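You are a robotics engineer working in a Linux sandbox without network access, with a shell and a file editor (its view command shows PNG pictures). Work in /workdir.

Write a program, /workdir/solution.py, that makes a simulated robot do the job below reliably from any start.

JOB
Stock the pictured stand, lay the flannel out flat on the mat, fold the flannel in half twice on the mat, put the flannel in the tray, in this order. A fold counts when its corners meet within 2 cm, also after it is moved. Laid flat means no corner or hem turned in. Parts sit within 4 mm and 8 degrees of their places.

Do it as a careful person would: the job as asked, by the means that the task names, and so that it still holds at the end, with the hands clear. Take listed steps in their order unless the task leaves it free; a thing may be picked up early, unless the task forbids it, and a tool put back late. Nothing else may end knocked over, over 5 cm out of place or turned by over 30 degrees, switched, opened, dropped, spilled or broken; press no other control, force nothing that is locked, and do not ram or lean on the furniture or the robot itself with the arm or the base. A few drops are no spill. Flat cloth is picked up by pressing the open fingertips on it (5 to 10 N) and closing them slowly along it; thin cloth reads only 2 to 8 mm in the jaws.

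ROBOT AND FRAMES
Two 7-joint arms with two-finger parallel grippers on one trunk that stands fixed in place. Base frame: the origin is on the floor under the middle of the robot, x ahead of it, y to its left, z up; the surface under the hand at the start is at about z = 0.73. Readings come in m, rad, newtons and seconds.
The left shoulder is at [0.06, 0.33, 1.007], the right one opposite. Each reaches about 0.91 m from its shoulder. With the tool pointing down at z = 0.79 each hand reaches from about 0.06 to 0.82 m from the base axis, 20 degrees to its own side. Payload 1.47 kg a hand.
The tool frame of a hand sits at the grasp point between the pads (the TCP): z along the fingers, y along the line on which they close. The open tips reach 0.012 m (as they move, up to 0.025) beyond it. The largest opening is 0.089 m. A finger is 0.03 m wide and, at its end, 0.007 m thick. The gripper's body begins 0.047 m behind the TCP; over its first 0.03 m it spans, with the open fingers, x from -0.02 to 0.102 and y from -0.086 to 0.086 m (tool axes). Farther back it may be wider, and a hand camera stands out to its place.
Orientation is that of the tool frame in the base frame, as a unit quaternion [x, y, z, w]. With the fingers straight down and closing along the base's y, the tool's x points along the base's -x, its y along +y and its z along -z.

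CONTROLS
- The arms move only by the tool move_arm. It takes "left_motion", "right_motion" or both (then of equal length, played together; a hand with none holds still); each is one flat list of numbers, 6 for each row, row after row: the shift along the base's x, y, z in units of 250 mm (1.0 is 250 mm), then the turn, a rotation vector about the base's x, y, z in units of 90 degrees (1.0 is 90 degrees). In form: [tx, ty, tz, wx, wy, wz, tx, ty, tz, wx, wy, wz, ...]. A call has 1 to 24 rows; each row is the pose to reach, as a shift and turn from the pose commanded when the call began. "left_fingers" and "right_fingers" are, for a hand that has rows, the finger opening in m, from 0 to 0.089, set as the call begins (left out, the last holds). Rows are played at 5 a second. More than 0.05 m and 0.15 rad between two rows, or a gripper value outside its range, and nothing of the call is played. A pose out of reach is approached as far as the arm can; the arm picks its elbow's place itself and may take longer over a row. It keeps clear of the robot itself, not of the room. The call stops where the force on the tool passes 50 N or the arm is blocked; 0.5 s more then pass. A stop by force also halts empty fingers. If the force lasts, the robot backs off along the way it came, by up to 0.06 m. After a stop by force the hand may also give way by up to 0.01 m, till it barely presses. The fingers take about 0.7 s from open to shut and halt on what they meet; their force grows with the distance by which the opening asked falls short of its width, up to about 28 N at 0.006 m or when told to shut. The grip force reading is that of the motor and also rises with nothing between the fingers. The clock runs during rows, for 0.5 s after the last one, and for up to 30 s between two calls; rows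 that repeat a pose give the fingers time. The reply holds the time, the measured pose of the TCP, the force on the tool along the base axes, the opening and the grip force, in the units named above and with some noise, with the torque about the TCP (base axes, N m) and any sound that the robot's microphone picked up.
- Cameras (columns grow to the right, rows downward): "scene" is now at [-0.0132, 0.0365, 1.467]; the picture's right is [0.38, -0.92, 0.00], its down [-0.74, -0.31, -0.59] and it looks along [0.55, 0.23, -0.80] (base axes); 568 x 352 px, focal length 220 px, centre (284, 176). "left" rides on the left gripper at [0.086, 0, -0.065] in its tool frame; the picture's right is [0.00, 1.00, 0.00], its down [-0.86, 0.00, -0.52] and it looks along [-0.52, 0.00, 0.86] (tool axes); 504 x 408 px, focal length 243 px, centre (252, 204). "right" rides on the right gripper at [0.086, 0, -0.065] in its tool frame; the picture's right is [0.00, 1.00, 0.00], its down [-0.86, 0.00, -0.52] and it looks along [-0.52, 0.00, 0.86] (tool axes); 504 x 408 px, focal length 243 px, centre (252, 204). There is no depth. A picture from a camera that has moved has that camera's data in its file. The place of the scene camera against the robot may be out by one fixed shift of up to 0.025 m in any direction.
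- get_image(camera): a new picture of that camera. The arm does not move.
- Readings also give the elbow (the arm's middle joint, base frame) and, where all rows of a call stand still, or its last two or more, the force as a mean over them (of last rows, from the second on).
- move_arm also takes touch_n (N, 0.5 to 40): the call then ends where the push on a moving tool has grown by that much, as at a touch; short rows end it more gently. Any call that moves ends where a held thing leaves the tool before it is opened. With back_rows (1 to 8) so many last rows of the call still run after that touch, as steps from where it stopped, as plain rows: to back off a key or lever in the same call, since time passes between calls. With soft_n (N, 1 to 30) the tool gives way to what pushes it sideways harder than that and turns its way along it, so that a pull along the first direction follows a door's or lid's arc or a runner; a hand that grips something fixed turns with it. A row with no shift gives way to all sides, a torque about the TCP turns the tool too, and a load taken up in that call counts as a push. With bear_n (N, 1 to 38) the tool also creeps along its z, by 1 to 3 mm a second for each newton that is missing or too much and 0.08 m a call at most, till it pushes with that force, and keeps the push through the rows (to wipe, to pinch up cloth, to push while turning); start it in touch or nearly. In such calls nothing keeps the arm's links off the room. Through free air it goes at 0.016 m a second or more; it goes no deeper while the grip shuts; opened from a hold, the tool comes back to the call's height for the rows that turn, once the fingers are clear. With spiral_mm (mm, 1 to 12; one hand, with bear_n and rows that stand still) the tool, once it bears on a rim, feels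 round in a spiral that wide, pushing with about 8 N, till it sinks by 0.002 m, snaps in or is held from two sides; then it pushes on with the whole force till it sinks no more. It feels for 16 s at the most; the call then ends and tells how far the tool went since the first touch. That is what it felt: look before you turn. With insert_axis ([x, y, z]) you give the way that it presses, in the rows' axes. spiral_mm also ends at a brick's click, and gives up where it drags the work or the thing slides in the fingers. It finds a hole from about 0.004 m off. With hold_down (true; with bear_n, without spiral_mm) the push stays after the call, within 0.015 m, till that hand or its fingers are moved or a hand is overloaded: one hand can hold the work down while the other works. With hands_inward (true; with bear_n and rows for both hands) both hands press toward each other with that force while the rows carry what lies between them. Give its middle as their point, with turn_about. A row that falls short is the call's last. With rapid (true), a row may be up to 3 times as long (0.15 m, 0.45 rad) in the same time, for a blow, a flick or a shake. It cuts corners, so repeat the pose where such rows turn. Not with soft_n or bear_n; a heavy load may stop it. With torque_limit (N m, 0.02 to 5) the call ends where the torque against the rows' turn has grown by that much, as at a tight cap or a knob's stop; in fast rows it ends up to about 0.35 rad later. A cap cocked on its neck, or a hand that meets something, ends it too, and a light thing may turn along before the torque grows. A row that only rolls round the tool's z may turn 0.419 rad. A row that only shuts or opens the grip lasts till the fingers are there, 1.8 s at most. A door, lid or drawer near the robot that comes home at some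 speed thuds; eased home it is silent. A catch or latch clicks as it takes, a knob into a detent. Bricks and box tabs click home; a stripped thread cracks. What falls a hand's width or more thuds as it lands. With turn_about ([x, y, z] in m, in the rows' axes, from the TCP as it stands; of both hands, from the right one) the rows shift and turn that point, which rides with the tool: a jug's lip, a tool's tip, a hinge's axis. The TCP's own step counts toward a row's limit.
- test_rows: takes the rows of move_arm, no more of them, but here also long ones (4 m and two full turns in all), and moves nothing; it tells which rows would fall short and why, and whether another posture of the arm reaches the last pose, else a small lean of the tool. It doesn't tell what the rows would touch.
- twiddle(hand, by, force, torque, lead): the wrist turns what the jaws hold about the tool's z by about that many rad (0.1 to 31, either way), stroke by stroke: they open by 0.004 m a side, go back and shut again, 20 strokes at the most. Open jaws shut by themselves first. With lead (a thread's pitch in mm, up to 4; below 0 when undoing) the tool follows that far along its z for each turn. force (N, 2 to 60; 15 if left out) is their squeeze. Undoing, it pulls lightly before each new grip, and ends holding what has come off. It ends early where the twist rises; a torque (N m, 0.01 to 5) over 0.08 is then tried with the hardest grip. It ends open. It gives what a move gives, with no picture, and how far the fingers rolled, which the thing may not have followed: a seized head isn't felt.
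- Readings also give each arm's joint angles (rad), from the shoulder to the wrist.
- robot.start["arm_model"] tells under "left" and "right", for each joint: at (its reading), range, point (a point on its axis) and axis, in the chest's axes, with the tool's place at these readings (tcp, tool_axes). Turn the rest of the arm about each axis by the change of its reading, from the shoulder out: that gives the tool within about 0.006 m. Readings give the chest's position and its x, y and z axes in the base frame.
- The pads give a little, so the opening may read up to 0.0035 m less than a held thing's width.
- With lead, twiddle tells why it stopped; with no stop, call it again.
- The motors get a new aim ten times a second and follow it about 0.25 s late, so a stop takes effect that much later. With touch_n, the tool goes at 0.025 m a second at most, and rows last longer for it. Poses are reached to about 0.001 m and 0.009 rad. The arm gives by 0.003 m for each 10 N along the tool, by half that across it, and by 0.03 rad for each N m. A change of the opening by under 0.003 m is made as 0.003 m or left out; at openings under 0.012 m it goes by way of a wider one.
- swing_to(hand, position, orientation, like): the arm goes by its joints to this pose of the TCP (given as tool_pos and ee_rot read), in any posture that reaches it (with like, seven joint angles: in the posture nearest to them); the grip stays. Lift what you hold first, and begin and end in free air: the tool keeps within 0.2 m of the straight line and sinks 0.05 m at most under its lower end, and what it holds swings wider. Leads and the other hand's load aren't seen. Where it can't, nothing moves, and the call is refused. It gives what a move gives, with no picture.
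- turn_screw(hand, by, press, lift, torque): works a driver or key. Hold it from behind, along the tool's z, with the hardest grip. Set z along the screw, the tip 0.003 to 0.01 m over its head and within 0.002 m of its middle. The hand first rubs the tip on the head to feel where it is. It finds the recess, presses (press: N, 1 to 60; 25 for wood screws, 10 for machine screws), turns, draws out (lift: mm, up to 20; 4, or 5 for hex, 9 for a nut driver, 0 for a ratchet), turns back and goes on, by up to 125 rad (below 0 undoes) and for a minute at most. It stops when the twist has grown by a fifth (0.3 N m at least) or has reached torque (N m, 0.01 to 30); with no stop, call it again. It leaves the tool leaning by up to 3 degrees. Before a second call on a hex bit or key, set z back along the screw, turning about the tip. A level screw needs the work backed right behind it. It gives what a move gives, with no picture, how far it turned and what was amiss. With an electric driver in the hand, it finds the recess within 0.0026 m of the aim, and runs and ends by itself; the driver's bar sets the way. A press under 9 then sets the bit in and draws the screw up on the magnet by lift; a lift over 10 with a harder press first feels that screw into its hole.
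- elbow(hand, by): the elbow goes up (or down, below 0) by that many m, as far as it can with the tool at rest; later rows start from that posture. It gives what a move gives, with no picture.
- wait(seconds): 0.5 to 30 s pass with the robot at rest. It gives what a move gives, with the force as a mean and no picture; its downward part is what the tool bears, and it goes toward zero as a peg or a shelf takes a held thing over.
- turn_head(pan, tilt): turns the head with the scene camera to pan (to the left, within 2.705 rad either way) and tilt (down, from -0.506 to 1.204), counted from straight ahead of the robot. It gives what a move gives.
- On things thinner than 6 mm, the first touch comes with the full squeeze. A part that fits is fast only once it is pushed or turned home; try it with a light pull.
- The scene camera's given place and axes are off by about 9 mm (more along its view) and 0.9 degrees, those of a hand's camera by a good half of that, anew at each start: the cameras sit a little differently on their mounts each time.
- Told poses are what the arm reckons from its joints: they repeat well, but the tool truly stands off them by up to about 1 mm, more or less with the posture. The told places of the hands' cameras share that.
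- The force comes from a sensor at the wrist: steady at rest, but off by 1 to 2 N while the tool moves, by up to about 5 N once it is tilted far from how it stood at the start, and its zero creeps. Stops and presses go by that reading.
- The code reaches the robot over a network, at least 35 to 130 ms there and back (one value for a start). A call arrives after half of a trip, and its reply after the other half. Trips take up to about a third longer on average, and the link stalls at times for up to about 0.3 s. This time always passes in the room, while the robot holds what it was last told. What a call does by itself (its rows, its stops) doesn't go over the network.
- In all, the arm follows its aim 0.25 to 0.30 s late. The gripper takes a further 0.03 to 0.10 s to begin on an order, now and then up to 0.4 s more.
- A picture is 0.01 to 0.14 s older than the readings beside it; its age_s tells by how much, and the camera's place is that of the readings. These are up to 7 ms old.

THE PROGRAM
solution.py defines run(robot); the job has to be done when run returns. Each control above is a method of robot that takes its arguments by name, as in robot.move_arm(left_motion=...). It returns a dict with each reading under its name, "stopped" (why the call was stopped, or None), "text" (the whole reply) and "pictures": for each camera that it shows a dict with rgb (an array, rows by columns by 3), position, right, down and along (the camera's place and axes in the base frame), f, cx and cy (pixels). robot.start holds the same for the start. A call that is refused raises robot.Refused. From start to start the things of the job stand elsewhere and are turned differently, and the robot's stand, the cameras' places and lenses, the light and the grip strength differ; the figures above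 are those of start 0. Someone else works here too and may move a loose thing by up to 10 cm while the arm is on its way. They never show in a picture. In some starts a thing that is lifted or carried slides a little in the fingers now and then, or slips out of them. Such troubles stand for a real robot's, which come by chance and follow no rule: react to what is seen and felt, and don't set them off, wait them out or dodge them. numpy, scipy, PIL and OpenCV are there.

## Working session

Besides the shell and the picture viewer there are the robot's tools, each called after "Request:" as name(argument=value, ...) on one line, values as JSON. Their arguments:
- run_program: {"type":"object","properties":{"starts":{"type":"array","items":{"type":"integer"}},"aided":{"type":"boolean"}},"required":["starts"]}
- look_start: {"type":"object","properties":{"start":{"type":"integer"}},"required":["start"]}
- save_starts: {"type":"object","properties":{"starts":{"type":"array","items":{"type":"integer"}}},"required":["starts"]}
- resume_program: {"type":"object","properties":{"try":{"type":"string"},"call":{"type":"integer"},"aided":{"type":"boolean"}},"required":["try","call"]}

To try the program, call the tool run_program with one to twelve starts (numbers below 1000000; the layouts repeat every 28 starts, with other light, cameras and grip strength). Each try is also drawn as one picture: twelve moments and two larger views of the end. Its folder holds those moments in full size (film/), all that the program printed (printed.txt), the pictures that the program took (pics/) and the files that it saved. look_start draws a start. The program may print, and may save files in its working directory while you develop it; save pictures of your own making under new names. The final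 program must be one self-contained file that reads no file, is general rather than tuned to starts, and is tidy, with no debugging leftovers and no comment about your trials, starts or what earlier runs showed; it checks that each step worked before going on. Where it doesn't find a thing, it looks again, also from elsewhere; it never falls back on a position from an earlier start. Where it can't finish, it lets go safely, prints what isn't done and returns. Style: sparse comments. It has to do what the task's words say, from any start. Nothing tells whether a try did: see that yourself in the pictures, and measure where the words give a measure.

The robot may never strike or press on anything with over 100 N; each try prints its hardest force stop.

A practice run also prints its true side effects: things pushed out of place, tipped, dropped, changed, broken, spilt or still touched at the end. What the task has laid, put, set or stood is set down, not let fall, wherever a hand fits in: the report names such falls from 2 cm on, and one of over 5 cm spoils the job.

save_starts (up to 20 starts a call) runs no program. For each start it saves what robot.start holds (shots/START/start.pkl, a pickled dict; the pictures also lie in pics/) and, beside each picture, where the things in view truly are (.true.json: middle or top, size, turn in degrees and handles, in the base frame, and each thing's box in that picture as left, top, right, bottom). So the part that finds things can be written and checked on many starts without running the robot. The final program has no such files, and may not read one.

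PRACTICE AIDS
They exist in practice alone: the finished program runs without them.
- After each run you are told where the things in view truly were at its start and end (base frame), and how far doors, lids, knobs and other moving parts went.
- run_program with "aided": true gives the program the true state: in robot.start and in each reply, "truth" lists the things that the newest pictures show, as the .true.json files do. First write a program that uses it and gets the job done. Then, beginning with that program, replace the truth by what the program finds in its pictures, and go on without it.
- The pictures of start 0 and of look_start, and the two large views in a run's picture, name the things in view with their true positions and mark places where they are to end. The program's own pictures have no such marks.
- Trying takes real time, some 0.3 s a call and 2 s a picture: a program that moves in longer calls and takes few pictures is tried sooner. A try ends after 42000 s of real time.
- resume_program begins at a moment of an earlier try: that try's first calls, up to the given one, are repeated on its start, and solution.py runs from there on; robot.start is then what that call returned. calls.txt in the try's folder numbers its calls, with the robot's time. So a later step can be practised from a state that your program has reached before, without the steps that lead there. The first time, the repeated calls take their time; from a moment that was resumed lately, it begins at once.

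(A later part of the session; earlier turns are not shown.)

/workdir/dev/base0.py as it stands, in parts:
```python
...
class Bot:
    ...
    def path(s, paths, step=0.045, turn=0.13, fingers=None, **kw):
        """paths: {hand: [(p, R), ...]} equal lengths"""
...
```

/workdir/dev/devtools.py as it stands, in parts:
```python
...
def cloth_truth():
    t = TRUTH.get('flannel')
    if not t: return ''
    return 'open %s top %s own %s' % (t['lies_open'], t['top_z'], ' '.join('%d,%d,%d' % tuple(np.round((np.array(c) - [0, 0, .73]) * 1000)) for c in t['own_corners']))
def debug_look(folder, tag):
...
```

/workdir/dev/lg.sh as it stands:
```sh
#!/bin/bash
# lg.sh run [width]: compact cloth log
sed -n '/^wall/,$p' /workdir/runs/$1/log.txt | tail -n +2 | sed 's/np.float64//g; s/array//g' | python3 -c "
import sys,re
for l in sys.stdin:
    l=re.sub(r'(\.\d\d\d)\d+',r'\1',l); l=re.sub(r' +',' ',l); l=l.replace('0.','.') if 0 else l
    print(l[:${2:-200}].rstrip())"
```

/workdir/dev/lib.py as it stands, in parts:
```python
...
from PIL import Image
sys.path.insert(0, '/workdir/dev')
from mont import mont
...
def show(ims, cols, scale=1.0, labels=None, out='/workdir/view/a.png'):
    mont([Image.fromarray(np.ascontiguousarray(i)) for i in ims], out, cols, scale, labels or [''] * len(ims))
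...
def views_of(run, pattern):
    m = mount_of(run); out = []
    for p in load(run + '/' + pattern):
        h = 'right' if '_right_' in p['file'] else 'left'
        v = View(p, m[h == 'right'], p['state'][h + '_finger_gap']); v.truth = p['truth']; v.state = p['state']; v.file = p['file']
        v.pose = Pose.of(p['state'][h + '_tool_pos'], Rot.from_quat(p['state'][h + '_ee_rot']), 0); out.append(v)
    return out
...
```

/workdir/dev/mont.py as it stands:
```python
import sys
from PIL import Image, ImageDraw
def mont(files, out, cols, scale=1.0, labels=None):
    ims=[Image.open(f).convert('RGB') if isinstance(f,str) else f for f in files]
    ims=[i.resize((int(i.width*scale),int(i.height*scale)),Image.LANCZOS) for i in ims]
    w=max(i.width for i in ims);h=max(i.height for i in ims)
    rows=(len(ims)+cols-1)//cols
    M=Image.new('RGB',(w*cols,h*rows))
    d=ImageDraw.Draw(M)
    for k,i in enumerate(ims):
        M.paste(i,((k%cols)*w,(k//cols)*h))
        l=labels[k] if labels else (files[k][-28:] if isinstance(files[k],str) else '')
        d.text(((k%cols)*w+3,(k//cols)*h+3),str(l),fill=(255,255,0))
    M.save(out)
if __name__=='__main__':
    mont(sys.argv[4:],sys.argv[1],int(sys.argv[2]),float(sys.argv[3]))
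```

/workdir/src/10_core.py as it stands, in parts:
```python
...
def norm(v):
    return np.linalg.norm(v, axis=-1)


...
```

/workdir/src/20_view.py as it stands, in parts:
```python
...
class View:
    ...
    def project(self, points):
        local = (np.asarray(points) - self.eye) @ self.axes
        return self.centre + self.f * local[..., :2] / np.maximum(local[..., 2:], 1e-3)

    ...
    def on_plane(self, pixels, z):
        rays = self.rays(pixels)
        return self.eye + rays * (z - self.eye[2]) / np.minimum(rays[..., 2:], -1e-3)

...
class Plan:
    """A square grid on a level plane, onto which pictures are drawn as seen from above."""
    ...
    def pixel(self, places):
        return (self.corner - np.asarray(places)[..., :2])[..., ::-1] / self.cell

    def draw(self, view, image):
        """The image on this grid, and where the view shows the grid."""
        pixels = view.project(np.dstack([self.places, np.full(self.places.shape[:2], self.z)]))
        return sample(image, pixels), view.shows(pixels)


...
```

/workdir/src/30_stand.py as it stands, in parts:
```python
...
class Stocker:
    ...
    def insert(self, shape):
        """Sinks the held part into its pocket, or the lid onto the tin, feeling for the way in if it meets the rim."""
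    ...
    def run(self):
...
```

```bash
cd /workdir && for s in 0 60 118 147 183 222; do echo == $s; dev/lg.sh 010_start$s 170 | grep -v -E "^(pinch|spot|near |hang|laid|fold plan)" ; done
```

```text
== 0
outline 0.375 [0.149 0.162 0.133 0.222] open 0.3 top 0.802 own 351,205,1 416,176,1 568,163,1 491,354,1
choose 2.913 [('right', ([0.374, 0.199, 0.757]), -2.352, (-1.570), (1.708)), ('left', ([0.505, 0.335, 0.757]), -1.889, (-1.570), (1.862))]
stretched 0.2 0.256 [-0.3 -1.6 -0.1] [-0.6 0.9 -1.2] 0.002 0.002
outline 1.055 [0.294 0.282 0.290 0.306] open 0.82 top 0.776 own 349,35,1 627,144,43 569,389,1 315,338,1
choose 0.443 [('right', ([0.368, 0.047, 0.757]), -4.709, (-4.712), (1.714)), ('left', ([0.339, 0.330, 0.757]), -1.122, (-1.570), (1.744))]
stretched 0.263 0.290 [ 0.3 -0.1 0.2] [-0.3 -0.5 -0.8] 0.002 0.002
outline 1.085 [0.294 0.311 0.279 0.309] open 0.85 top 0.754 own 332,44,5 632,69,10 599,367,1 350,342,1
choose 1.269 [('left', ([0.607, 0.361, 0.757]), -1.628, (-1.570), (1.564)), ('right', ([0.614, 0.076, 0.757]), -4.556, (-4.712), (1.938))]
stretched 0.263 0.290 [-0.5 -0.3 -0.3] [-0.3 0.4 -1.4] 0.002 0.001
outline 1.015 [0.264 0.317 0.272 0.332] open 0.8 top 0.761 own 634,89,1 415,62,31 396,362,3 611,400,6
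choose 1.927 [('right', ([0.420, 0.055, 0.757]), -2.916, (-1.570), (1.691)), ('left', ([0.648, 0.108, 0.757]), -2.927, (-1.570), (1.839))]
stretched 0.238 0.268 [-0.3 -1.6 -0.5] [-0.1 0.5 -0.9] 0.002 0.003
outline 0.869 [0.265 0.286 0.276 0.275] open 0.68 top 0.764 own 377,329,28 320,92,23 524,112,1 588,356,1
choose 1.381 [('right', ([0.327, 0.093, 0.757]), -2.654, (-2.356), (0.896)), ('left', ([0.363, 0.341, 0.757]), -1.342, (-1.570), (1.685))]
near: no tip left True
stretched 0.245 0.266 [-0.3 -1.6 -0.5] [-0.1 1.2 -0.9] 0.003 0.012
outline 0.923 [0.274 0.272 0.286 0.289] open 0.72 top 0.769 own 372,326,27 360,73,29 573,95,1 631,374,8
choose 1.235 [('right', ([0.366, 0.074, 0.757]), -1.929, (-2.051), (1.074)), ('left', ([0.358, 0.341, 0.757]), -1.063, (-1.570), (1.775))]
near: no tip left True
stretched 0.263 0.280 [-0.7 0.1 -0.1] [-0.3 -0.6 -1. ] 0.003 0.004
Traceback (most recent call last):
 File "solution.py", line 1708, in run
 o = f.spread()
 File "solution.py", line 1575, in spread
 raise Trouble("the flannel could not be laid flat")
<run_path>.Trouble: the flannel could not be laid flat

== 60
outline 0.349 [0.154 0.123 0.227 0.147] open 0.27 top 0.792 own 355,250,1 403,199,1 561,151,1 536,344,2
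choose 2.627 [('right', ([0.379, 0.241, 0.757]), -2.471, (-1.570), (1.562)), ('left', ([0.545, 0.322, 0.757]), -2.086, (-1.570), (1.795))]
outline 0.370 [0.168 0.125 0.238 0.140] open 0.29 top 0.791 own 342,261,1 394,211,1 560,151,1 536,344,2
choose 2.616 [('right', ([0.362, 0.250, 0.757]), -2.680, (-1.570), (1.694)), ('left', ([0.545, 0.323 , 0.757]), -2.082, (-1.570), (1.771))]
outline 0.377 [0.167 0.134 0.242 0.150] open 0.3 top 0.791 own 338,280,1 389,219,1 560,151,1 536,344,2
choose 2.572 [('right', ([0.355, 0.266, 0.757]), -2.848, (-1.570), (1.657)), ('left', ([0.545, 0.322, 0.757]), -2.098, (-1.570), (1.759))]
outline 0.386 [0.171 0.134 0.244 0.153 ] open 0.3 top 0.793 own 338,298,1 384,235,1 560,151,1 537,345,2
choose 2.777 [('right', ([0.355 , 0.283, 0.757]), -2.905, (-1.570), (1.717)), ('left', ([0.545, 0.323, 0.757]), -2.107, (-1.570), (1.786))]
outline 0.392 [0.173 0.136 0.249 0.155] open 0.31 top 0.794 own 337,312,1 379,246,1 560,151,1 538,346,2
choose 2.772 [('right', ([0.352, 0.297, 0.757]), -2.994, (-1.570), (1.718)), ('left', ([0.546, 0.324, 0.757]), -2.153, (-1.570), (1.781))]
stretched 0.205 0.270 [-0.1 -1.3 0.1] [ 0.1 1.5 -0.3] 0.002 0.003
outline 0.976 [0.262 0.310 0.295 0.302] open 0.77 top 0.755 own 331,140,1 588,115,10 621,432,1 339,423,1
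choose 1.173 [('right', ([0.349, 0.143, 0.757]), -1.579, (-2.055), (1.072)), ('left', ([0.360, 0.419, 0.757]), -1.327, (-1.570), (1.823))]
stretched 0.263 0.279 [ 0. -1.8 0.1] [-0.1 1.4 0.1] 0.002 0.003
Traceback (most recent call last):
 File "solution.py", line 1708, in run
 o = f.spread()
 File "solution.py", line 1575, in spread
 raise Trouble("the flannel could not be laid flat")
<run_path>.Trouble: the flannel could not be laid flat

== 118
outline 0.259 [0.146 0.100 0.159 0.210] open 0.2 top 0.81 own 323,209,5 383,177,1 542,162,1 477,338,2
choose 1.648 [('right', ([0.344, 0.204, 0.757]), -2.838, (-2.144), (1.021)), ('left', ([0.496 , 0.315, 0.757]), -1.904, (-1.570), (1.474))]
stretched 0.2 0.290 [-0.1 -1. 1. ] [-0.2 0.7 -0.2] 0.002 0.002
outline 1.058 [0.294 0.338 0.283 0.306] open 0.85 top 0.754 own 293,53,1 557,72,1 523,400,1 272,358,3
choose 0.276 [('right', ([0.313 , 0.07 , 0.757]), -4.460, (-4.712), (1.640)), ('left', ([0.294, 0.347, 0.757]), -1.297, (-1.570), (1.701))]
stretched 0.263 0.289 [-0.3 -0.6 0.8] [0.1 0.3 0.1] 0.001 0.002
outline 1.104 [0.284 0.336 0.303 0.323] open 0.87 top 0.741 own 284,52,1 542,51,1 550,382,1 282,372,3
choose 1.112 [('left', ([0.300, 0.068, 0.757]), -2.989, (-4.712), (1.541)), ('right', ([0.557, 0.063, 0.757]), -3.181, (-4.712), (1.741))]
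stretched 0.250 0.261 [-0.2 -2.6 0.9] [ 0.3 2.4 -0.1] 0.002 0.002
outline 1.195 [0.305 0.338 0.312 0.308] open 0.95 top 0.75 own 289,368,3 331,98,1 613,30,1 605,366,4
over open 0.5 top 0.766 own 284,359,1 342,91,1 360,71,7 349,352,36 [([0.327, 0.354, 0.742 ]), ([0.343, 0.070, 0.742 ])] [0.001, 0.002]
!! 174 ['release', 'fold'] ["left hand out of reach, approached as far as the arm can: row 1 (row 1: the arm would meet the robot's body; short by 0.007 m and 0.0 rad)"]
outline 0.641 [0.135 0.339 0.179 0.300] open 0.51 top 0.759 own 275,360,1 329,93,1 343,65,14 315,375,4
over open 0.33 top 0.766 own 276,354,1 260,179,1 371,256,3 316,367,4 [([0.368, 0.342, 0.741])] [0.002]
outline 0.422 [0.169 0.179 0.184 0.216] open 0.33 top 0.765 own 276,354,1 260,179,1 371,256,3 316,368,4
DONE 358.0
== 147
outline 0.401 [0.169 0.151 0.227 0.152] open 0.32 top 0.79 own 364,293,1 414,239,1 568,157,1 560,377,1
choose 2.622 [('right', ([0.381, 0.286, 0.757]), -2.758, (-1.664), (1.296)), ('left', ([0.557, 0.359 , 0.757]), -2.321, (-1.570), (1.872))]
near: no tip right True
outline 0.421 [0.176 0.154 0.236 0.163] open 0.34 top 0.79 own 356,310,1 413,240,1 568,157,1 564,379,1
choose 3.244 [('right', ([0.371 , 0.303, 0.757]), -2.754, (-1.570), (1.828)), ('left', ([0.560, 0.361 , 0.757]), -2.362, (-1.570), (1.851))]
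outline 0.428 [0.175 0.152 0.244 0.171] open 0.35 top 0.789 own 352,324,1 410,245,1 570,155,1 565,380,1
choose 4.186 [('right', ([0.551 , 0.174, 0.757]), -3.836, (-4.712), (1.645)), ('left', ([0.365, 0.313, 0.757]), -1.267, (-1.570), (1.831))]
stretched 0.230 0.289 [-0.2 0.3 0.2] [-0.6 0.2 -1.7] 0.004 0.002
outline 0.557 [0.183 0.183 0.212 0.336] open 0.46 top 0.78 own 294,448,1 564,286,1 317,111,14 533,267,6
choose 3.939 [('right', ([0.313, 0.121, 0.757]), -3.409, (-1.570), (1.697)), ('left', ([0.546, 0.281, 0.757]), -2.321, (-1.570), (1.854))]
stretched 0.263 0.290 [-0.4 -0.4 0.2] [-0.5 0.4 -1.2] 0.002 0.002
outline 0.986 [0.262 0.310 0.289 0.286] open 0.79 top 0.756 own 541,436,1 292,438,22 296,174,26 543,118,6
choose 1.333 [('right', ([0.293 , 0.169 , 0.757]), -4.753, (-4.712), (1.445)), ('left', ([0.291, 0.422, 0.757]), -1.740, (-1.570), (1.936))]
stretched 0.245 0.256 [-0.4 -1.3 0.3] [-0.4 1.6 -1.4] 0.002 0.004
outline 1.066 [0.275 0.324 0.304 0.299] open 0.85 top 0.754 own 568,430,1 273,415,21 266,139,19 544,105,5
choose 1.177 [('right', ([0.277 , 0.138, 0.757]), -4.239, (-4.712), (1.585)), ('left', ([0.279, 0.404, 0.757]), -1.560, (-1.570), (1.980))]
stretched 0.261 0.283 [-0.1 -1.1 0.3] [-0.5 1.1 -1.1] 0.002 0.002
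Traceback (most recent call last):
 File "solution.py", line 1708, in run
 o = f.spread()
 File "solution.py", line 1575, in spread
 raise Trouble("the flannel could not be laid flat")
<run_path>.Trouble: the flannel could not be laid flat

== 183
outline 0.245 [0.088 0.177 0.180 0.149] open 0.19 top 0.8 own 376,248,14 426,195,1 583,183,1 514,351,1
choose 2.034 [('right', ([0.400, 0.241, 0.757]), -2.827, (-1.902), (1.160)), ('left', ([0.523, 0.332, 0.757]), -2.643, (-1.570), (1.542))]
stretched 0.2 0.286 [ 0.7 -2.3 -1.9] [ 0.3 0.8 -0.9] 0.003 0.002
outline 0.995 [0.327 0.303 0.260 0.282 ] open 0.79 top 0.765 own 273,39,1 596,79,7 532,353,1 285,318,16
choose 1.088 [('left', ([0.301, 0.317, 0.757]), -1.559, (-1.570), (1.480)), ('right', ([0.288, 0.055, 0.757]), -4.579, (-4.712), (1.931))]
stretched 0.263 0.280 [ 0. -2.2 -2.3] [ 0.6 0. -0.6] 0.005 0.002
outline 1.058 [0.321 0.332 0.243 0.301] open 0.84 top 0.766 own 283,27,1 604,90,8 503,407,1 273,310,1
choose 0.936 [('left', ([0.294, 0.312, 0.757]), -1.626, (-1.570), (1.393)), ('right', ([0.300, 0.044, 0.757]), -4.489, (-4.712), (1.844))]
stretched 0.253 0.263 [ 0.5 -3.2 -2. ] [ 0.6 1.2 -0.5] 0.004 0.002
outline 1.032 [0.316 0.321 0.240 0.283] open 0.81 top 0.769 own 287,26,1 603,94,8 498,382,1 283,318,1
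choose 2.321 [('right', ([0.305, 0.038, 0.757]), -4.485, (-4.712), (1.824)), ('left', ([0.301 , 0.310, 0.757]), -2.142, (-1.570), (1.965))]
stretched 0.255 0.259 [ 0.4 -3.4 -2.2] [ 0.8 1.5 -0.4] 0.004 0.002
outline 1.030 [0.316 0.331 0.225 0.289] open 0.81 top 0.772 own 287,29,1 598,117,7 472,426,1 279,313,1
choose 2.325 [('right', ([0.304, 0.038, 0.757]), -4.485, (-4.712), (1.793)), ('left', ([0.298, 0.305, 0.757]), -1.552, (-1.570), (2.151))]
stretched 0.260 0.268 [ 0.7 -2.6 -1.7] [ 0.5 0.6 -0.2] 0.004 0.002
outline 1.044 [0.317 0.330 0.249 0.264] open 0.83 top 0.774 own 288,23,1 599,109,7 476,420,1 279,308,1
choose 3.097 [('right', ([0.306 , 0.033, 0.757]), -4.461, (-4.712), (1.843)), ('left', ([0.297, 0.303, 0.757]), -1.834, (-1.570), (2.242))]
stretched 0.249 0.257 [ 0.6 -3.3 -2.1] [ 0.3 1.6 -0.3] 0.004 0.002
Traceback (most recent call last):
 File "solution.py", line 1708, in run
 o = f.spread()
 File "solution.py", line 1575, in spread
 raise Trouble("the flannel could not be laid flat")
<run_path>.Trouble: the flannel could not be laid flat

== 222
outline 0.236 [0.155 0.099 0.120 0.207] open 0.18 top 0.803 own 407,246,3 461,222,1 590,184,10 531,357,21
choose 3.560 None
draw in right [0.428 0.253 0.757] [0.334 0.116 0.769]
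outline 0.267 [0.142 0.107 0.129 0.225] open 0.2 top 0.797 own 321,93,8 386,119,1 514,135,16 404,294,1
choose 1.836 [('right', ([0.342, 0.098, 0.757]), -2.171, (-2.072), (1.091)), ('left', ([0.434, 0.274, 0.757]), -2.119, (-1.620), (1.604))]
stretched 0.2 0.271 [-0.6 -2.1 0.7] [-0.2 1.3 -0.6] 0.002 0.001
outline 0.994 [0.299 0.275 0.234 0.315] open 0.78 top 0.783 own 295,43,1 590,110,1 453,345,1 282,361,2
choose 0.916 [('right', ([0.579, 0.108, 0.757]), -3.141, (-4.762), (1.710)), ('left', ([0.300, 0.071, 0.757]), -2.910, (-4.762), (1.748))]
stretched 0.263 0.282 [-0.3 -1.6 0.1] [-0.2 1.1 -0.4] 0.002 0.002
outline 1.133 [0.321 0.337 0.308 0.310] open 0.89 top 0.757 own 303,335,2 272,30,9 592,-18,1 613,317,2
outline 1.150 [0.321 0.327 0.313 0.314] open 0.91 top 0.752 own 299,334,1 293,25,10 614,-3,1 621,325,1
outline 1.128 [0.310 0.331 0.321 0.311] open 0.89 top 0.752 own 296,327,1 299,16,10 606,-9,1 620,323,2
DONE 331.1
```

```bash
cd /workdir && cat > dev/tops.py <<'E'
"""tops.py cols cell run... : the top views of the cloth, one row per run"""
import sys; sys.path.insert(0,'/workdir/dev')
from lib import *
cols=int(sys.argv[1]); px=int(sys.argv[2]); ims=[];lab=[]
for r in sys.argv[3:]:
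    vs=[v for v in views_of('runs/'+r,'p*_left_view_of.pkl') if 'flannel' in v.truth]
    vs=[v for v in vs if norm(v.eye[:2]-v.truth['flannel']['centre'][:2])<.25]
    for v in vs[-cols:] if cols<0 else vs[:cols]:
        T=v.truth['flannel']; pl=Plan(T['centre'],.46,.46/px,.732); im=pl.draw(v,v.rgb)[0]
        for k,q in enumerate(T['own_corners']):
            x=tuple(pl.pixel(v.on_plane(v.project(q),.732)).round().astype(int).tolist()); cv2.circle(im,x,2,(255,255,0)); cv2.putText(im,str(k),(x[0]+3,x[1]),0,.35,(255,255,0))
        ims.append(im);lab.append('%s %s %.2f'%(r.split('start')[1],v.file.split('/')[-1][:4],T['lies_open']))
    while len(ims)%cols: ims.append(np.zeros((px,px,3),np.uint8));lab.append('')
show(ims,cols,1,lab)
E
rm view/a.png; python3 dev/tops.py 6 260 010_start{0,30,60,89,118,147,183,222}; ls view
```

```text
a.png
```

```bash
cd /workdir && wc -l src/*.py dev/*.py
```

```text
   265 src/10_core.py
   127 src/20_view.py
   327 src/25_shape.py
   102 src/28_bench.py
   406 src/30_stand.py
   405 src/40_cloth.py
    83 dev/base0.py
    60 dev/devtools.py
    30 dev/eval_parts.py
    23 dev/exp_c1.py
    48 dev/exp_cloth.py
    16 dev/exp_s2.py
    11 dev/exp_stock.py
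    18 dev/exp_survey.py
    46 dev/lib.py
    16 dev/mont.py
    21 dev/ortho.py
     9 dev/plan_pic.py
     6 dev/pm.py
    22 dev/t_cloth.py
    14 dev/tops.py
    46 dev/tune.py
  2101 total
```

View /workdir/view/a.png

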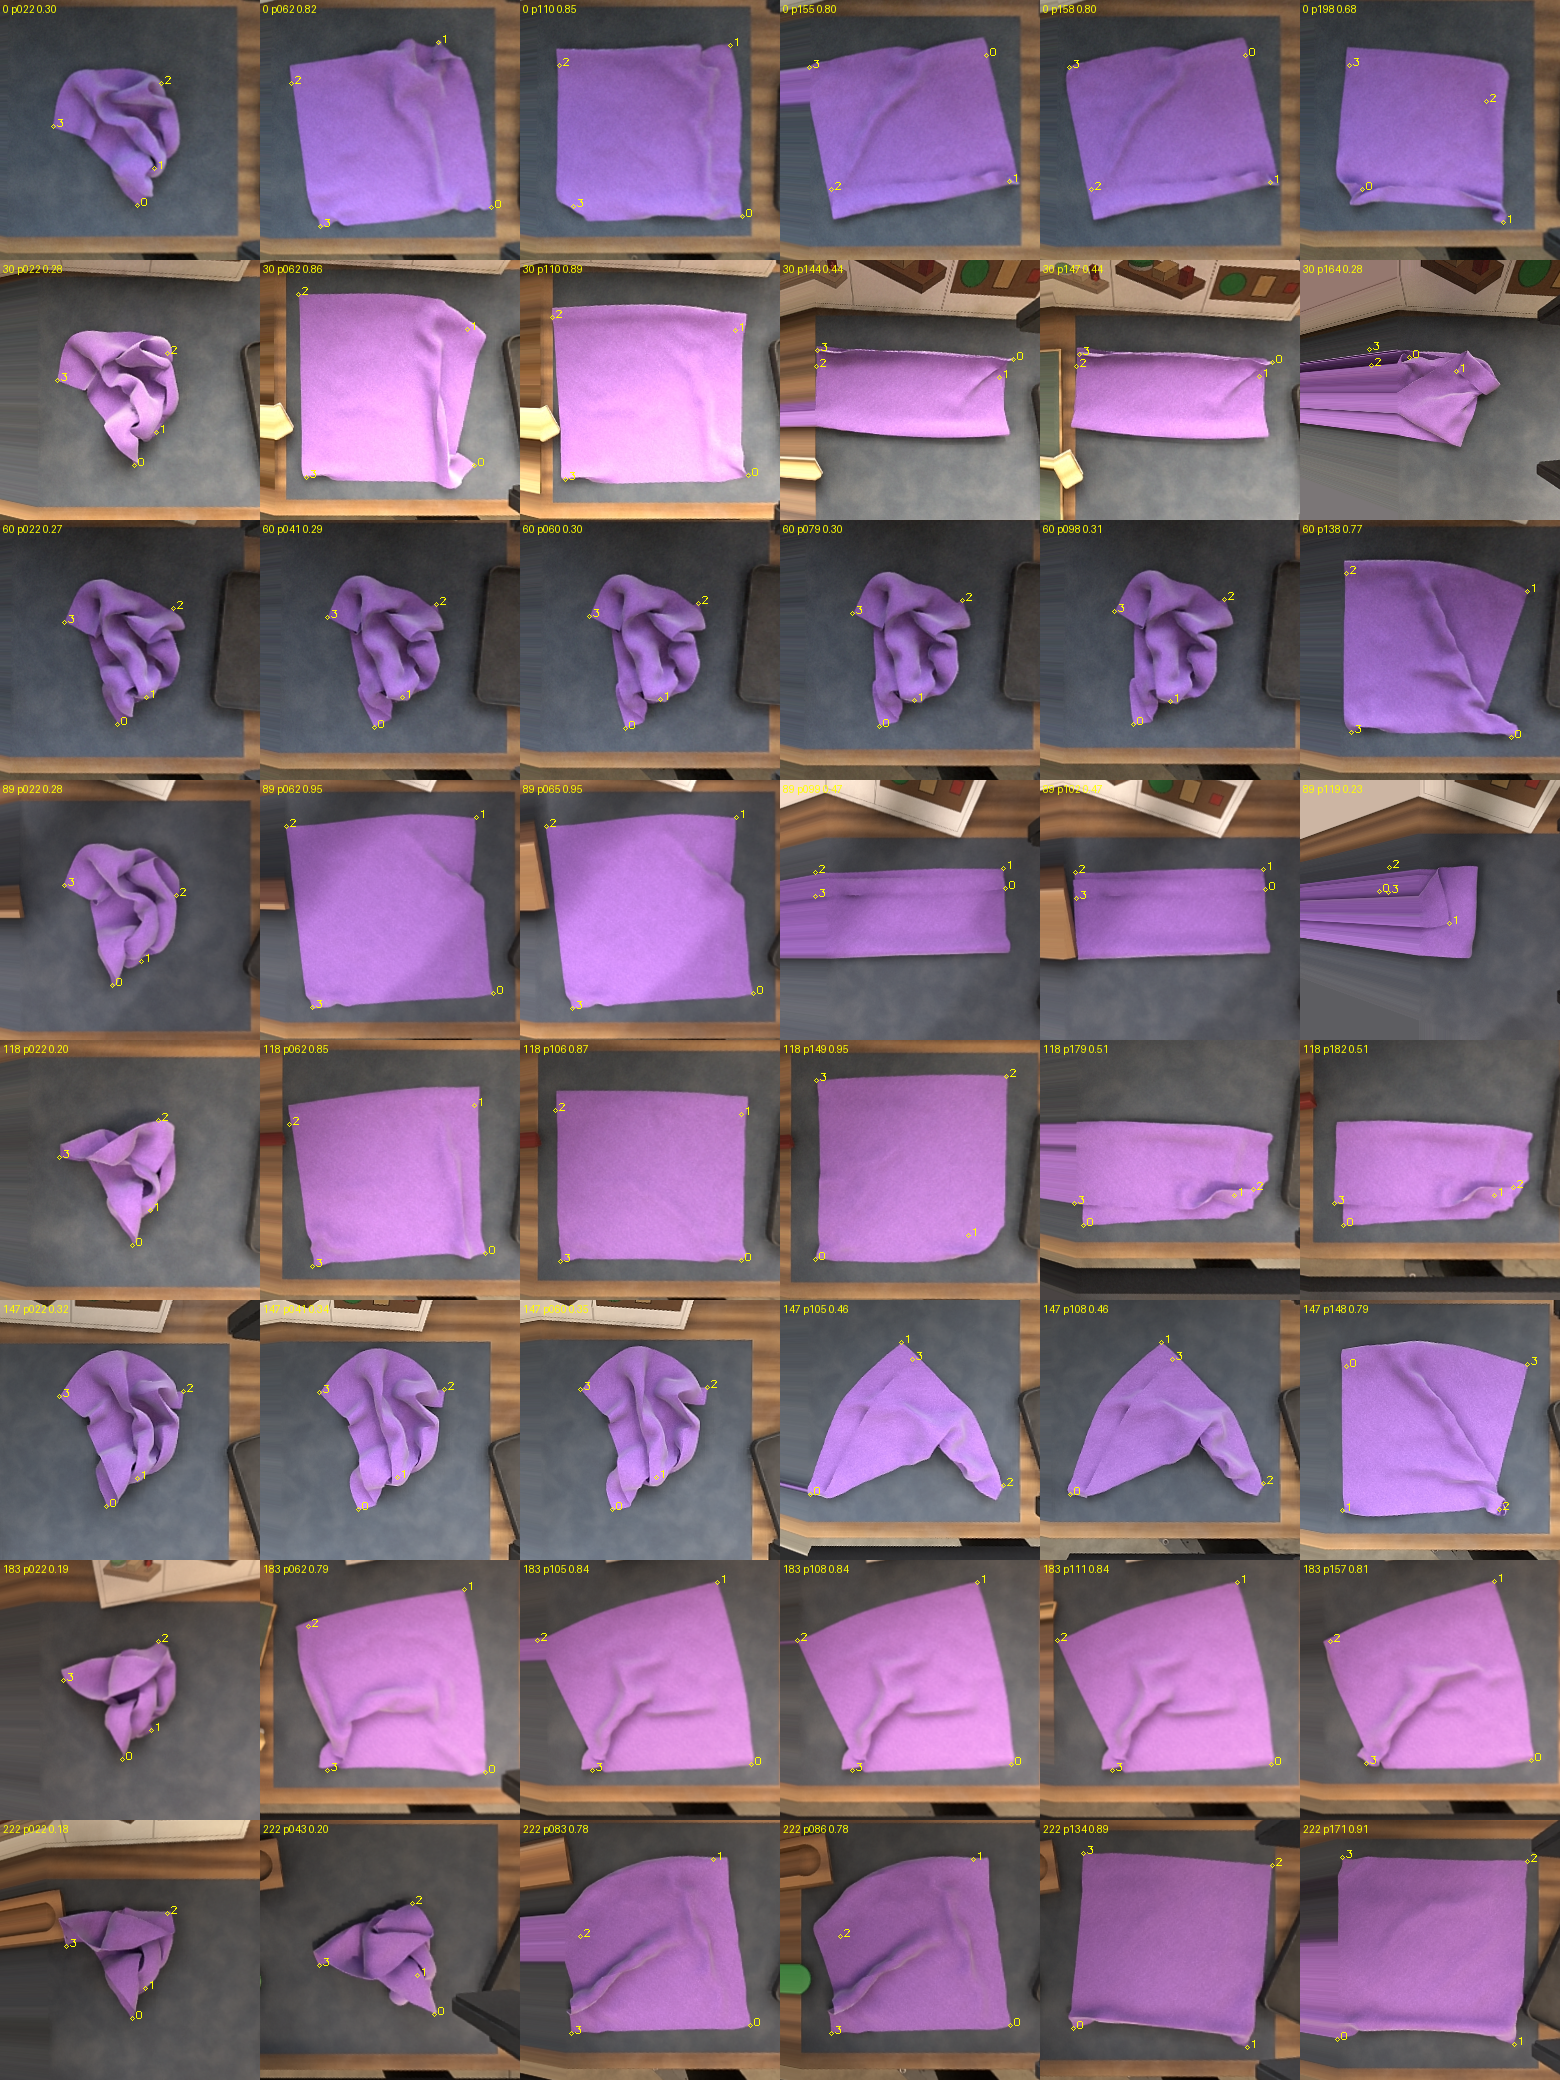

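```bash
cd /workdir && cat src/10_core.py src/20_view.py
```

```text
"""Stocks the polishing stand, then spreads the flannel, folds it twice and lays it in the tray."""
import copy
import itertools
from collections import namedtuple
from functools import cached_property, lru_cache

import cv2
import numpy as np
from scipy import ndimage
from scipy.optimize import least_squares
from scipy.spatial import cKDTree
from scipy.spatial.transform import Rotation as Rot

PI = np.pi
UP = np.array([0.0, 0.0, 1.0])
TABLE = 0.73
BOARD_TOP = TABLE + 0.01
OPEN = 0.089
HANDS = ("left", "right")
SHOULDER = {"left": np.array([0.06, 0.33, 1.007]), "right": np.array([0.06, -0.33, 1.007])}
CAMERA_MOUNT = np.array([0.086, 0.0, -0.065])
CAMERA_AXES = np.array([[0, 1, 0], [-0.855, 0, -0.519], [-0.519, 0, 0.855]]).T
POINTING_DOWN = Rot.from_quat([0, 1, 0, 0])


class Trouble(Exception):
    """A step could not be done."""


def vec(*parts):
    return np.hstack(parts).astype(float)


def norm(v):
    return np.linalg.norm(v, axis=-1)


def unit(v):
    return np.asarray(v, float) / max(np.linalg.norm(v), 1e-9)


def heading(angle):
    return np.array([np.cos(angle), np.sin(angle)])


def angle_of(v):
    return np.arctan2(v[1], v[0])


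def left_of(v):
    return np.array([-v[1], v[0]])


def wrap(angle, about=0.0, period=2 * PI):
    return (angle - about + period / 2) % period - period / 2 + about


def turned(yaw):
    return Rot.from_rotvec(yaw * UP)


def rises(values, low, high):
    return np.clip((values - low) / (high - low), 0, 1)


def grid(*axes):
    return np.array(list(itertools.product(*axes)), float)


# ---------------------------------------------------------------- the hands

def tip_reach(gap):
    """How far the fingertips stand beyond the TCP; they swing on an arc."""
    return float(np.interp(gap, [0, 0.02, 0.035, 0.05, 0.07, OPEN], [0.0255, 0.0257, 0.025, 0.0235, 0.019, 0.012]))


def finger_points(gap, side, reach):
    return np.vstack([grid((-0.015, 0, 0.015), side * (gap / 2 + vec(0, 0.007 + 0.45 * back)), [reach - back])
                      for back in np.linspace(0, reach + 0.047, 7)])


@lru_cache(maxsize=None)
def hand_points(gap, shut_to):
    """Points all over a hand whose fingers close from one opening to another."""
    body = grid(np.linspace(-0.02, 0.02, 3), np.linspace(-0.086, 0.086, 9), (-0.047, -0.077))
    camera = grid(np.linspace(0.04, 0.102, 4), np.linspace(-0.03, 0.03, 4), (-0.047, -0.09))
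    wrist = np.array([vec((0.052 if z < 0.2 else 0.06) * heading(a), -z) for a in np.arange(12) * PI / 6 for z in np.arange(0.09, 0.42, 0.04)])
    return np.vstack([body, camera, wrist] + [finger_points(gap, side, tip_reach(shut_to)) for side in (-1, 1)])


class Pose:
    """A tool pose: place, yaw (not wrapped) and lean (the level way in which the fingers point, in rad)."""

    def __init__(self, p, yaw, lean=(0.0, 0.0)):
        self.p, self.yaw, self.lean = np.array(p, float), float(yaw), np.array(lean, float)

    @staticmethod
    def of(p, rot, near_yaw):
        z = rot.apply(UP)
        lean = unit(z[:2]) * np.arctan2(norm(z[:2]), -z[2])
        x = (Pose.tilt(lean).inv() * rot).apply([1, 0, 0])
        return Pose(p, wrap(angle_of(-x), near_yaw), lean)

    @staticmethod
    def tilt(lean):
        return Rot.from_rotvec([lean[1], -lean[0], 0.0])

    @staticmethod
    def by_point(place, yaw, lean=(0.0, 0.0), point=(0.0, 0.0, 0.0255)):
        """The pose that brings a point of the tool (the shut fingertips, if none is named) to a place."""
        pose = Pose(place, yaw, lean)
        return pose.moved(-pose.rot.apply(point))

    @cached_property
    def rot(self):
        return Pose.tilt(self.lean) * turned(self.yaw) * POINTING_DOWN

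    def point(self, local):
        return self.p + self.rot.apply(local)

    def moved(self, shift):
        return Pose(self.p + shift, self.yaw, self.lean)

    def at_height(self, z):
        return Pose(vec(self.p[:2], z), self.yaw, self.lean)

    def backed(self, distance):
        return Pose(self.point(-distance * UP), self.yaw, self.lean)

    def toward(self, other, share):
        return Pose(self.p + share * (other.p - self.p), self.yaw + share * (other.yaw - self.yaw),
                    self.lean + share * (other.lean - self.lean))


def azimuth(hand, p):
    return angle_of(np.asarray(p)[:2] - SHOULDER[hand][:2])


def wrist_slack(hand, pose):
    """How far the last joint is from its end stop, in rad; the stop is where the camera faces the shoulder."""
    turn = pose.yaw - azimuth(hand, pose.point([0, 0, -0.25]))
    return min(-0.09 - turn, turn + 6.19)


def reach_slack(hand, pose):
    """How much farther the arm could stretch, in m."""
    axis = pose.rot.apply(UP)
    flange = pose.p - 0.247 * axis - SHOULDER[hand]
    across = flange - axis * (flange @ axis)
    return 0.64 - norm(flange - 0.076 * unit(across))


def within_reach(hand, pose):
    return wrist_slack(hand, pose) > 0.3 and reach_slack(hand, pose) > 0.005


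def viewpoint(target, height, yaw, slant=0.0):
    """The pose whose camera is height above the target and sees it clear of the fingers, slant off the plumb line."""
    ahead = heading(yaw)
    eye = vec(np.asarray(target)[:2] - ahead * height * np.tan(slant), TABLE + height)
    return Pose.by_point(eye, yaw, ahead * (slant - 0.3), CAMERA_MOUNT)


class Rig:
    """The robot, with the poses last commanded and the corrections of the hand cameras' mounts."""

    def __init__(self, robot):
        self.robot, self.now, self.sounds = robot, robot.start, ""
        self.aim = {hand: self.pose(hand) for hand in HANDS}
        self.mount = {hand: np.zeros(6) for hand in HANDS}

    def pose(self, hand):
        p, wrist = np.array(self.now[hand + "_tool_pos"]), self.now[hand + "_joint angles"][6]
        near_yaw = azimuth(hand, p) - PI + (wrist if hand == "left" else -wrist)
        return Pose.of(p, Rot.from_quat(self.now[hand + "_ee_rot"]), near_yaw)

    def force(self, hand):
        return np.array(self.now.get(hand + "_mean force", self.now[hand + "_wrist_force"]))

    def gap(self, hand):
        return self.now[hand + "_finger_gap"]

    def bumped(self):
        return "leant on" in self.now["text"] or "was blocked" in self.now["text"]

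    def rows(self, hand, poses):
        start = self.aim[hand]
        back = start.rot.inv()
        return [float(x) for q in poses for x in vec((q.p - start.p) / 0.25, (q.rot * back).as_rotvec() / (PI / 2))]

    def play(self, tracks, fingers=None, **options):
        """Plays a pose a row for each hand. Returns whether all rows ran to their end."""
        count = len(next(iter(tracks.values())))
        for first in range(0, count, 24):
            part = {hand: track[first:first + 24] for hand, track in tracks.items()}
            call = {hand + "_motion": self.rows(hand, poses) for hand, poses in part.items()}
            if fingers is not None and first == 0:
                call.update({hand + "_fingers": float(np.clip(fingers, 0, OPEN)) for hand in part})
            self.now = self.robot.move_arm(**call, **options)
            self.sounds += "".join(text for text in self.now["text"].splitlines() if text.startswith("heard"))
            whole = not self.now["stopped"] and "out of reach" not in self.now["text"]
            for hand, poses in part.items():
                rested = len(poses) > 1 and poses[-1] is poses[-2] and norm(self.force(hand)) < 2.5
                self.aim[hand] = poses[-1] if whole and not options and not rested else self.pose(hand)
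            if not whole:
                return False
        return True

    def tracks(self, routes, step, rest):
        """Cuts routes (waypoints for each hand, None to stay) into rows of at most step metres."""
        tracks = {hand: [self.aim[hand]] for hand in routes}
        for goals in zip(*routes.values()):
            legs = [(track[-1], goal or track[-1]) for track, goal in zip(tracks.values(), goals)]
            size = max(max(norm(b.p - a.p) / step, np.hypot(b.yaw - a.yaw, norm(b.lean - a.lean)) / 0.13) for a, b in legs)
            count = max(1, int(np.ceil(size)))
            for track, (a, b) in zip(tracks.values(), legs):
                track += [a.toward(b, (k + 1) / count) for k in range(count)]
        return {hand: track[1:] + track[-1:] * rest for hand, track in tracks.items()}

    def move(self, routes, step=0.04, fingers=None, rest=0, **options):
        return self.play(self.tracks(routes, step, rest), fingers, **options)

    def go(self, hand, *route, **options):
        return self.move({hand: route}, **options)

    def stay(self, hands, rows=1, fingers=None, **options):
        hands = [hands] if isinstance(hands, str) else hands
        return self.play({hand: [self.aim[hand]] * rows for hand in hands}, fingers, **options)

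    def settle(self, hand, pose, step=0.02):
        """Goes to a pose and works off what the arm misses it by."""
        for _ in range(3):
            if not self.go(hand, pose, step=step, rest=2):
                return False
            there = self.pose(hand)
            if norm(there.p - pose.p) < 0.0004 and (there.rot * pose.rot.inv()).magnitude() < 0.005:
                break
        return True

    def can_play(self, routes):
        """Asks the robot whether the arms could follow these routes."""
        tracks = self.tracks(routes, 0.2, 0)
        count = len(next(iter(tracks.values())))
        picks = np.unique(np.linspace(0, count - 1, min(count, 24)).round().astype(int))
        reply = self.robot.test_rows(**{hand + "_motion": self.rows(hand, [track[k] for k in picks])
                                        for hand, track in tracks.items()})
        return "every row is in reach" in reply["text"]

    def swing(self, hand, pose):
        """Goes to a pose in free air by the joints, ending with the elbow up."""
        sign, bearing = (-1 if hand == "left" else 1), azimuth(hand, pose.p)
        like = [sign * bearing, 0.0, 0.0, 1.8, 0.0, 1.3, -sign * (pose.yaw - bearing + PI)]
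        try:
            self.now = self.robot.swing_to(hand=hand, position=pose.p.tolist(), orientation=pose.rot.as_quat().tolist(),
                                           like=[float(angle) for angle in like])
        except self.robot.Refused:
            return False
        self.aim[hand] = pose
        return self.stay(hand, 2)

    def look(self, hand):
        picture = self.robot.get_image(camera=hand)["pictures"][hand]
        return View(picture, self.mount[hand], self.gap(hand))


# ---------------------------------------------------------------- pictures

class View:
    """A picture with its camera; mount corrects the told camera (shift and turn in its own axes)."""

    def __init__(self, picture, mount, gap=OPEN):
        self.picture, self.rgb, self.gap = picture, picture["rgb"], gap
        told = np.column_stack([picture["right"], picture["down"], picture["along"]])
        self.eye = picture["position"] + told @ mount[:3]
        self.axes = told @ Rot.from_rotvec(mount[3:]).as_matrix()
        self.f, self.centre = picture["f"], np.array([picture["cx"], picture["cy"]]) - 0.5

    def project(self, points):
        local = (np.asarray(points) - self.eye) @ self.axes
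        return self.centre + self.f * local[..., :2] / np.maximum(local[..., 2:], 1e-3)

    def rays(self, pixels):
        flat = (np.asarray(pixels, float) - self.centre) / self.f
        return np.concatenate([flat, np.ones(flat.shape[:-1] + (1,))], -1) @ self.axes.T

    def on_plane(self, pixels, z):
        rays = self.rays(pixels)
        return self.eye + rays * (z - self.eye[2]) / np.minimum(rays[..., 2:], -1e-3)

    def blank(self, outlines=()):
        """A mask of the picture without its border and without the hulls of these sets of pixels."""
        mask = np.pad(np.ones(np.subtract(self.rgb.shape[:2], 6), np.uint8), 3)
        for pixels in outlines:
            hull = cv2.convexHull(np.clip(pixels, -2000, 2000).round().astype(np.int32))
            cv2.polylines(cv2.fillConvexPoly(mask, hull, 0), [hull], True, 0, 5)
        return mask

    @cached_property
    def mask(self):
        """The pixels that the hand's own fingers leave free."""
        fingers = [(finger_points(self.gap - 0.003, side, tip_reach(self.gap) - 0.002) - CAMERA_MOUNT) @ CAMERA_AXES for side in (-1, 1)]
        mask = self.blank(self.centre + self.f * local[:, :2] / local[:, 2:] for local in fingers)
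        mask[int(self.centre[1] + 0.72 * self.f):] = 0
        return mask

    def masked(self, mask):
        view = copy.copy(self)
        view.mask = mask
        return view

    def without(self, things):
        return self.masked(self.mask & self.blank(self.project(thing.hull()) for thing in things))

    def shows(self, pixels):
        cols, rows = (np.clip(pixels[..., k].round(), 0, self.mask.shape[1 - k] - 1).astype(int) for k in (0, 1))
        return self.mask[rows, cols] > 0

    @cached_property
    def smooth(self):
        return cv2.GaussianBlur(self.rgb.astype(np.float32), (0, 0), 0.6) + 12

    @cached_property
    def tones(self):
        """Brightness, red over green and green over blue, on log scales."""
        red, green, blue = np.log(self.smooth).transpose(2, 0, 1)
        return np.dstack([(red + green + blue) / 3, red - green, green - blue])


def sample(image, pixels):
    pixels = pixels.astype(np.float32)
    return cv2.remap(image, pixels[..., 0], pixels[..., 1], cv2.INTER_LINEAR, borderMode=cv2.BORDER_REPLICATE)


class Plan:
    """A square grid on a level plane, onto which pictures are drawn as seen from above."""

    def __init__(self, middle, size, cell, z=TABLE):
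        self.count, self.cell, self.z = int(size / cell), cell, z
        self.corner = np.asarray(middle)[:2] + size / 2
        self.places = self.place(np.indices((self.count, self.count))[::-1].transpose(1, 2, 0))

    def place(self, pixels):
        return self.corner - np.asarray(pixels, float)[..., ::-1] * self.cell

    def pixel(self, places):
        return (self.corner - np.asarray(places)[..., :2])[..., ::-1] / self.cell

    def draw(self, view, image):
        """The image on this grid, and where the view shows the grid."""
        pixels = view.project(np.dstack([self.places, np.full(self.places.shape[:2], self.z)]))
        return sample(image, pixels), view.shows(pixels)


def grain(plan, view):
    tone, seen = plan.draw(view, view.tones[..., 0])
    fine = cv2.GaussianBlur(tone, (0, 0), 0.8) - cv2.GaussianBlur(tone, (0, 0), 6)
    fine /= np.sqrt(cv2.GaussianBlur(fine ** 2, (0, 0), 8)) + 0.015
    return np.clip(128 + 50 * fine, 0, 255).astype(np.uint8), ndimage.binary_erosion(seen, iterations=10)


def same_spots(first, second):
    """Pixels of two grain pictures that show the same spots."""
    here = cv2.goodFeaturesToTrack(first[0], 150, 0.02, 12, mask=(first[1] & second[1]).astype(np.uint8), blockSize=9)
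    if here is None:
        return np.zeros((2, 0, 2))
    there = cv2.calcOpticalFlowPyrLK(first[0], second[0], here, None, winSize=(25, 25), maxLevel=2)[0]
    pairs = [(a, b) for a, b in zip(here[:, 0], there[:, 0]) if norm(a - b) < 15 and np.corrcoef(
        cv2.getRectSubPix(first[0], (25, 25), a).ravel(), cv2.getRectSubPix(second[0], (25, 25), b).ravel())[0, 1] > 0.6]
    return np.reshape(pairs, (-1, 2, 2)).transpose(1, 0, 2)


def calibrate(pictures, middle):
    """The mount correction with which pictures from all round agree about the table and the board."""
    mount, plan = np.zeros(6), Plan(middle, 0.8, 0.0016)
    for scale in (0.003, 0.001):
        views = [View(picture, mount) for picture in pictures]
        grains = [grain(plan, view) for view in views]
        links = []
        for pair in itertools.combinations(range(len(views)), 2):
            spots = plan.place(same_spots(*(grains[k] for k in pair)))
            links.append([(k, views[k].project(np.insert(places, 2, TABLE, 1))) for k, places in zip(pair, spots)])

        def misfit(guess):
            tried = [View(picture, guess) for picture in pictures]
            low, high = (np.vstack([tried[a].on_plane(pa, z) - tried[b].on_plane(pb, z) for (a, pa), (b, pb) in links])[:, :2]
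                         for z in (TABLE, BOARD_TOP))
            return vec(np.where((norm(low) < norm(high))[:, None], low, high).ravel() / scale, guess[:3] / 0.01, guess[3:] / 0.02)

        mount = least_squares(misfit, mount, loss="cauchy", x_scale=0.005).x
    return mount
```

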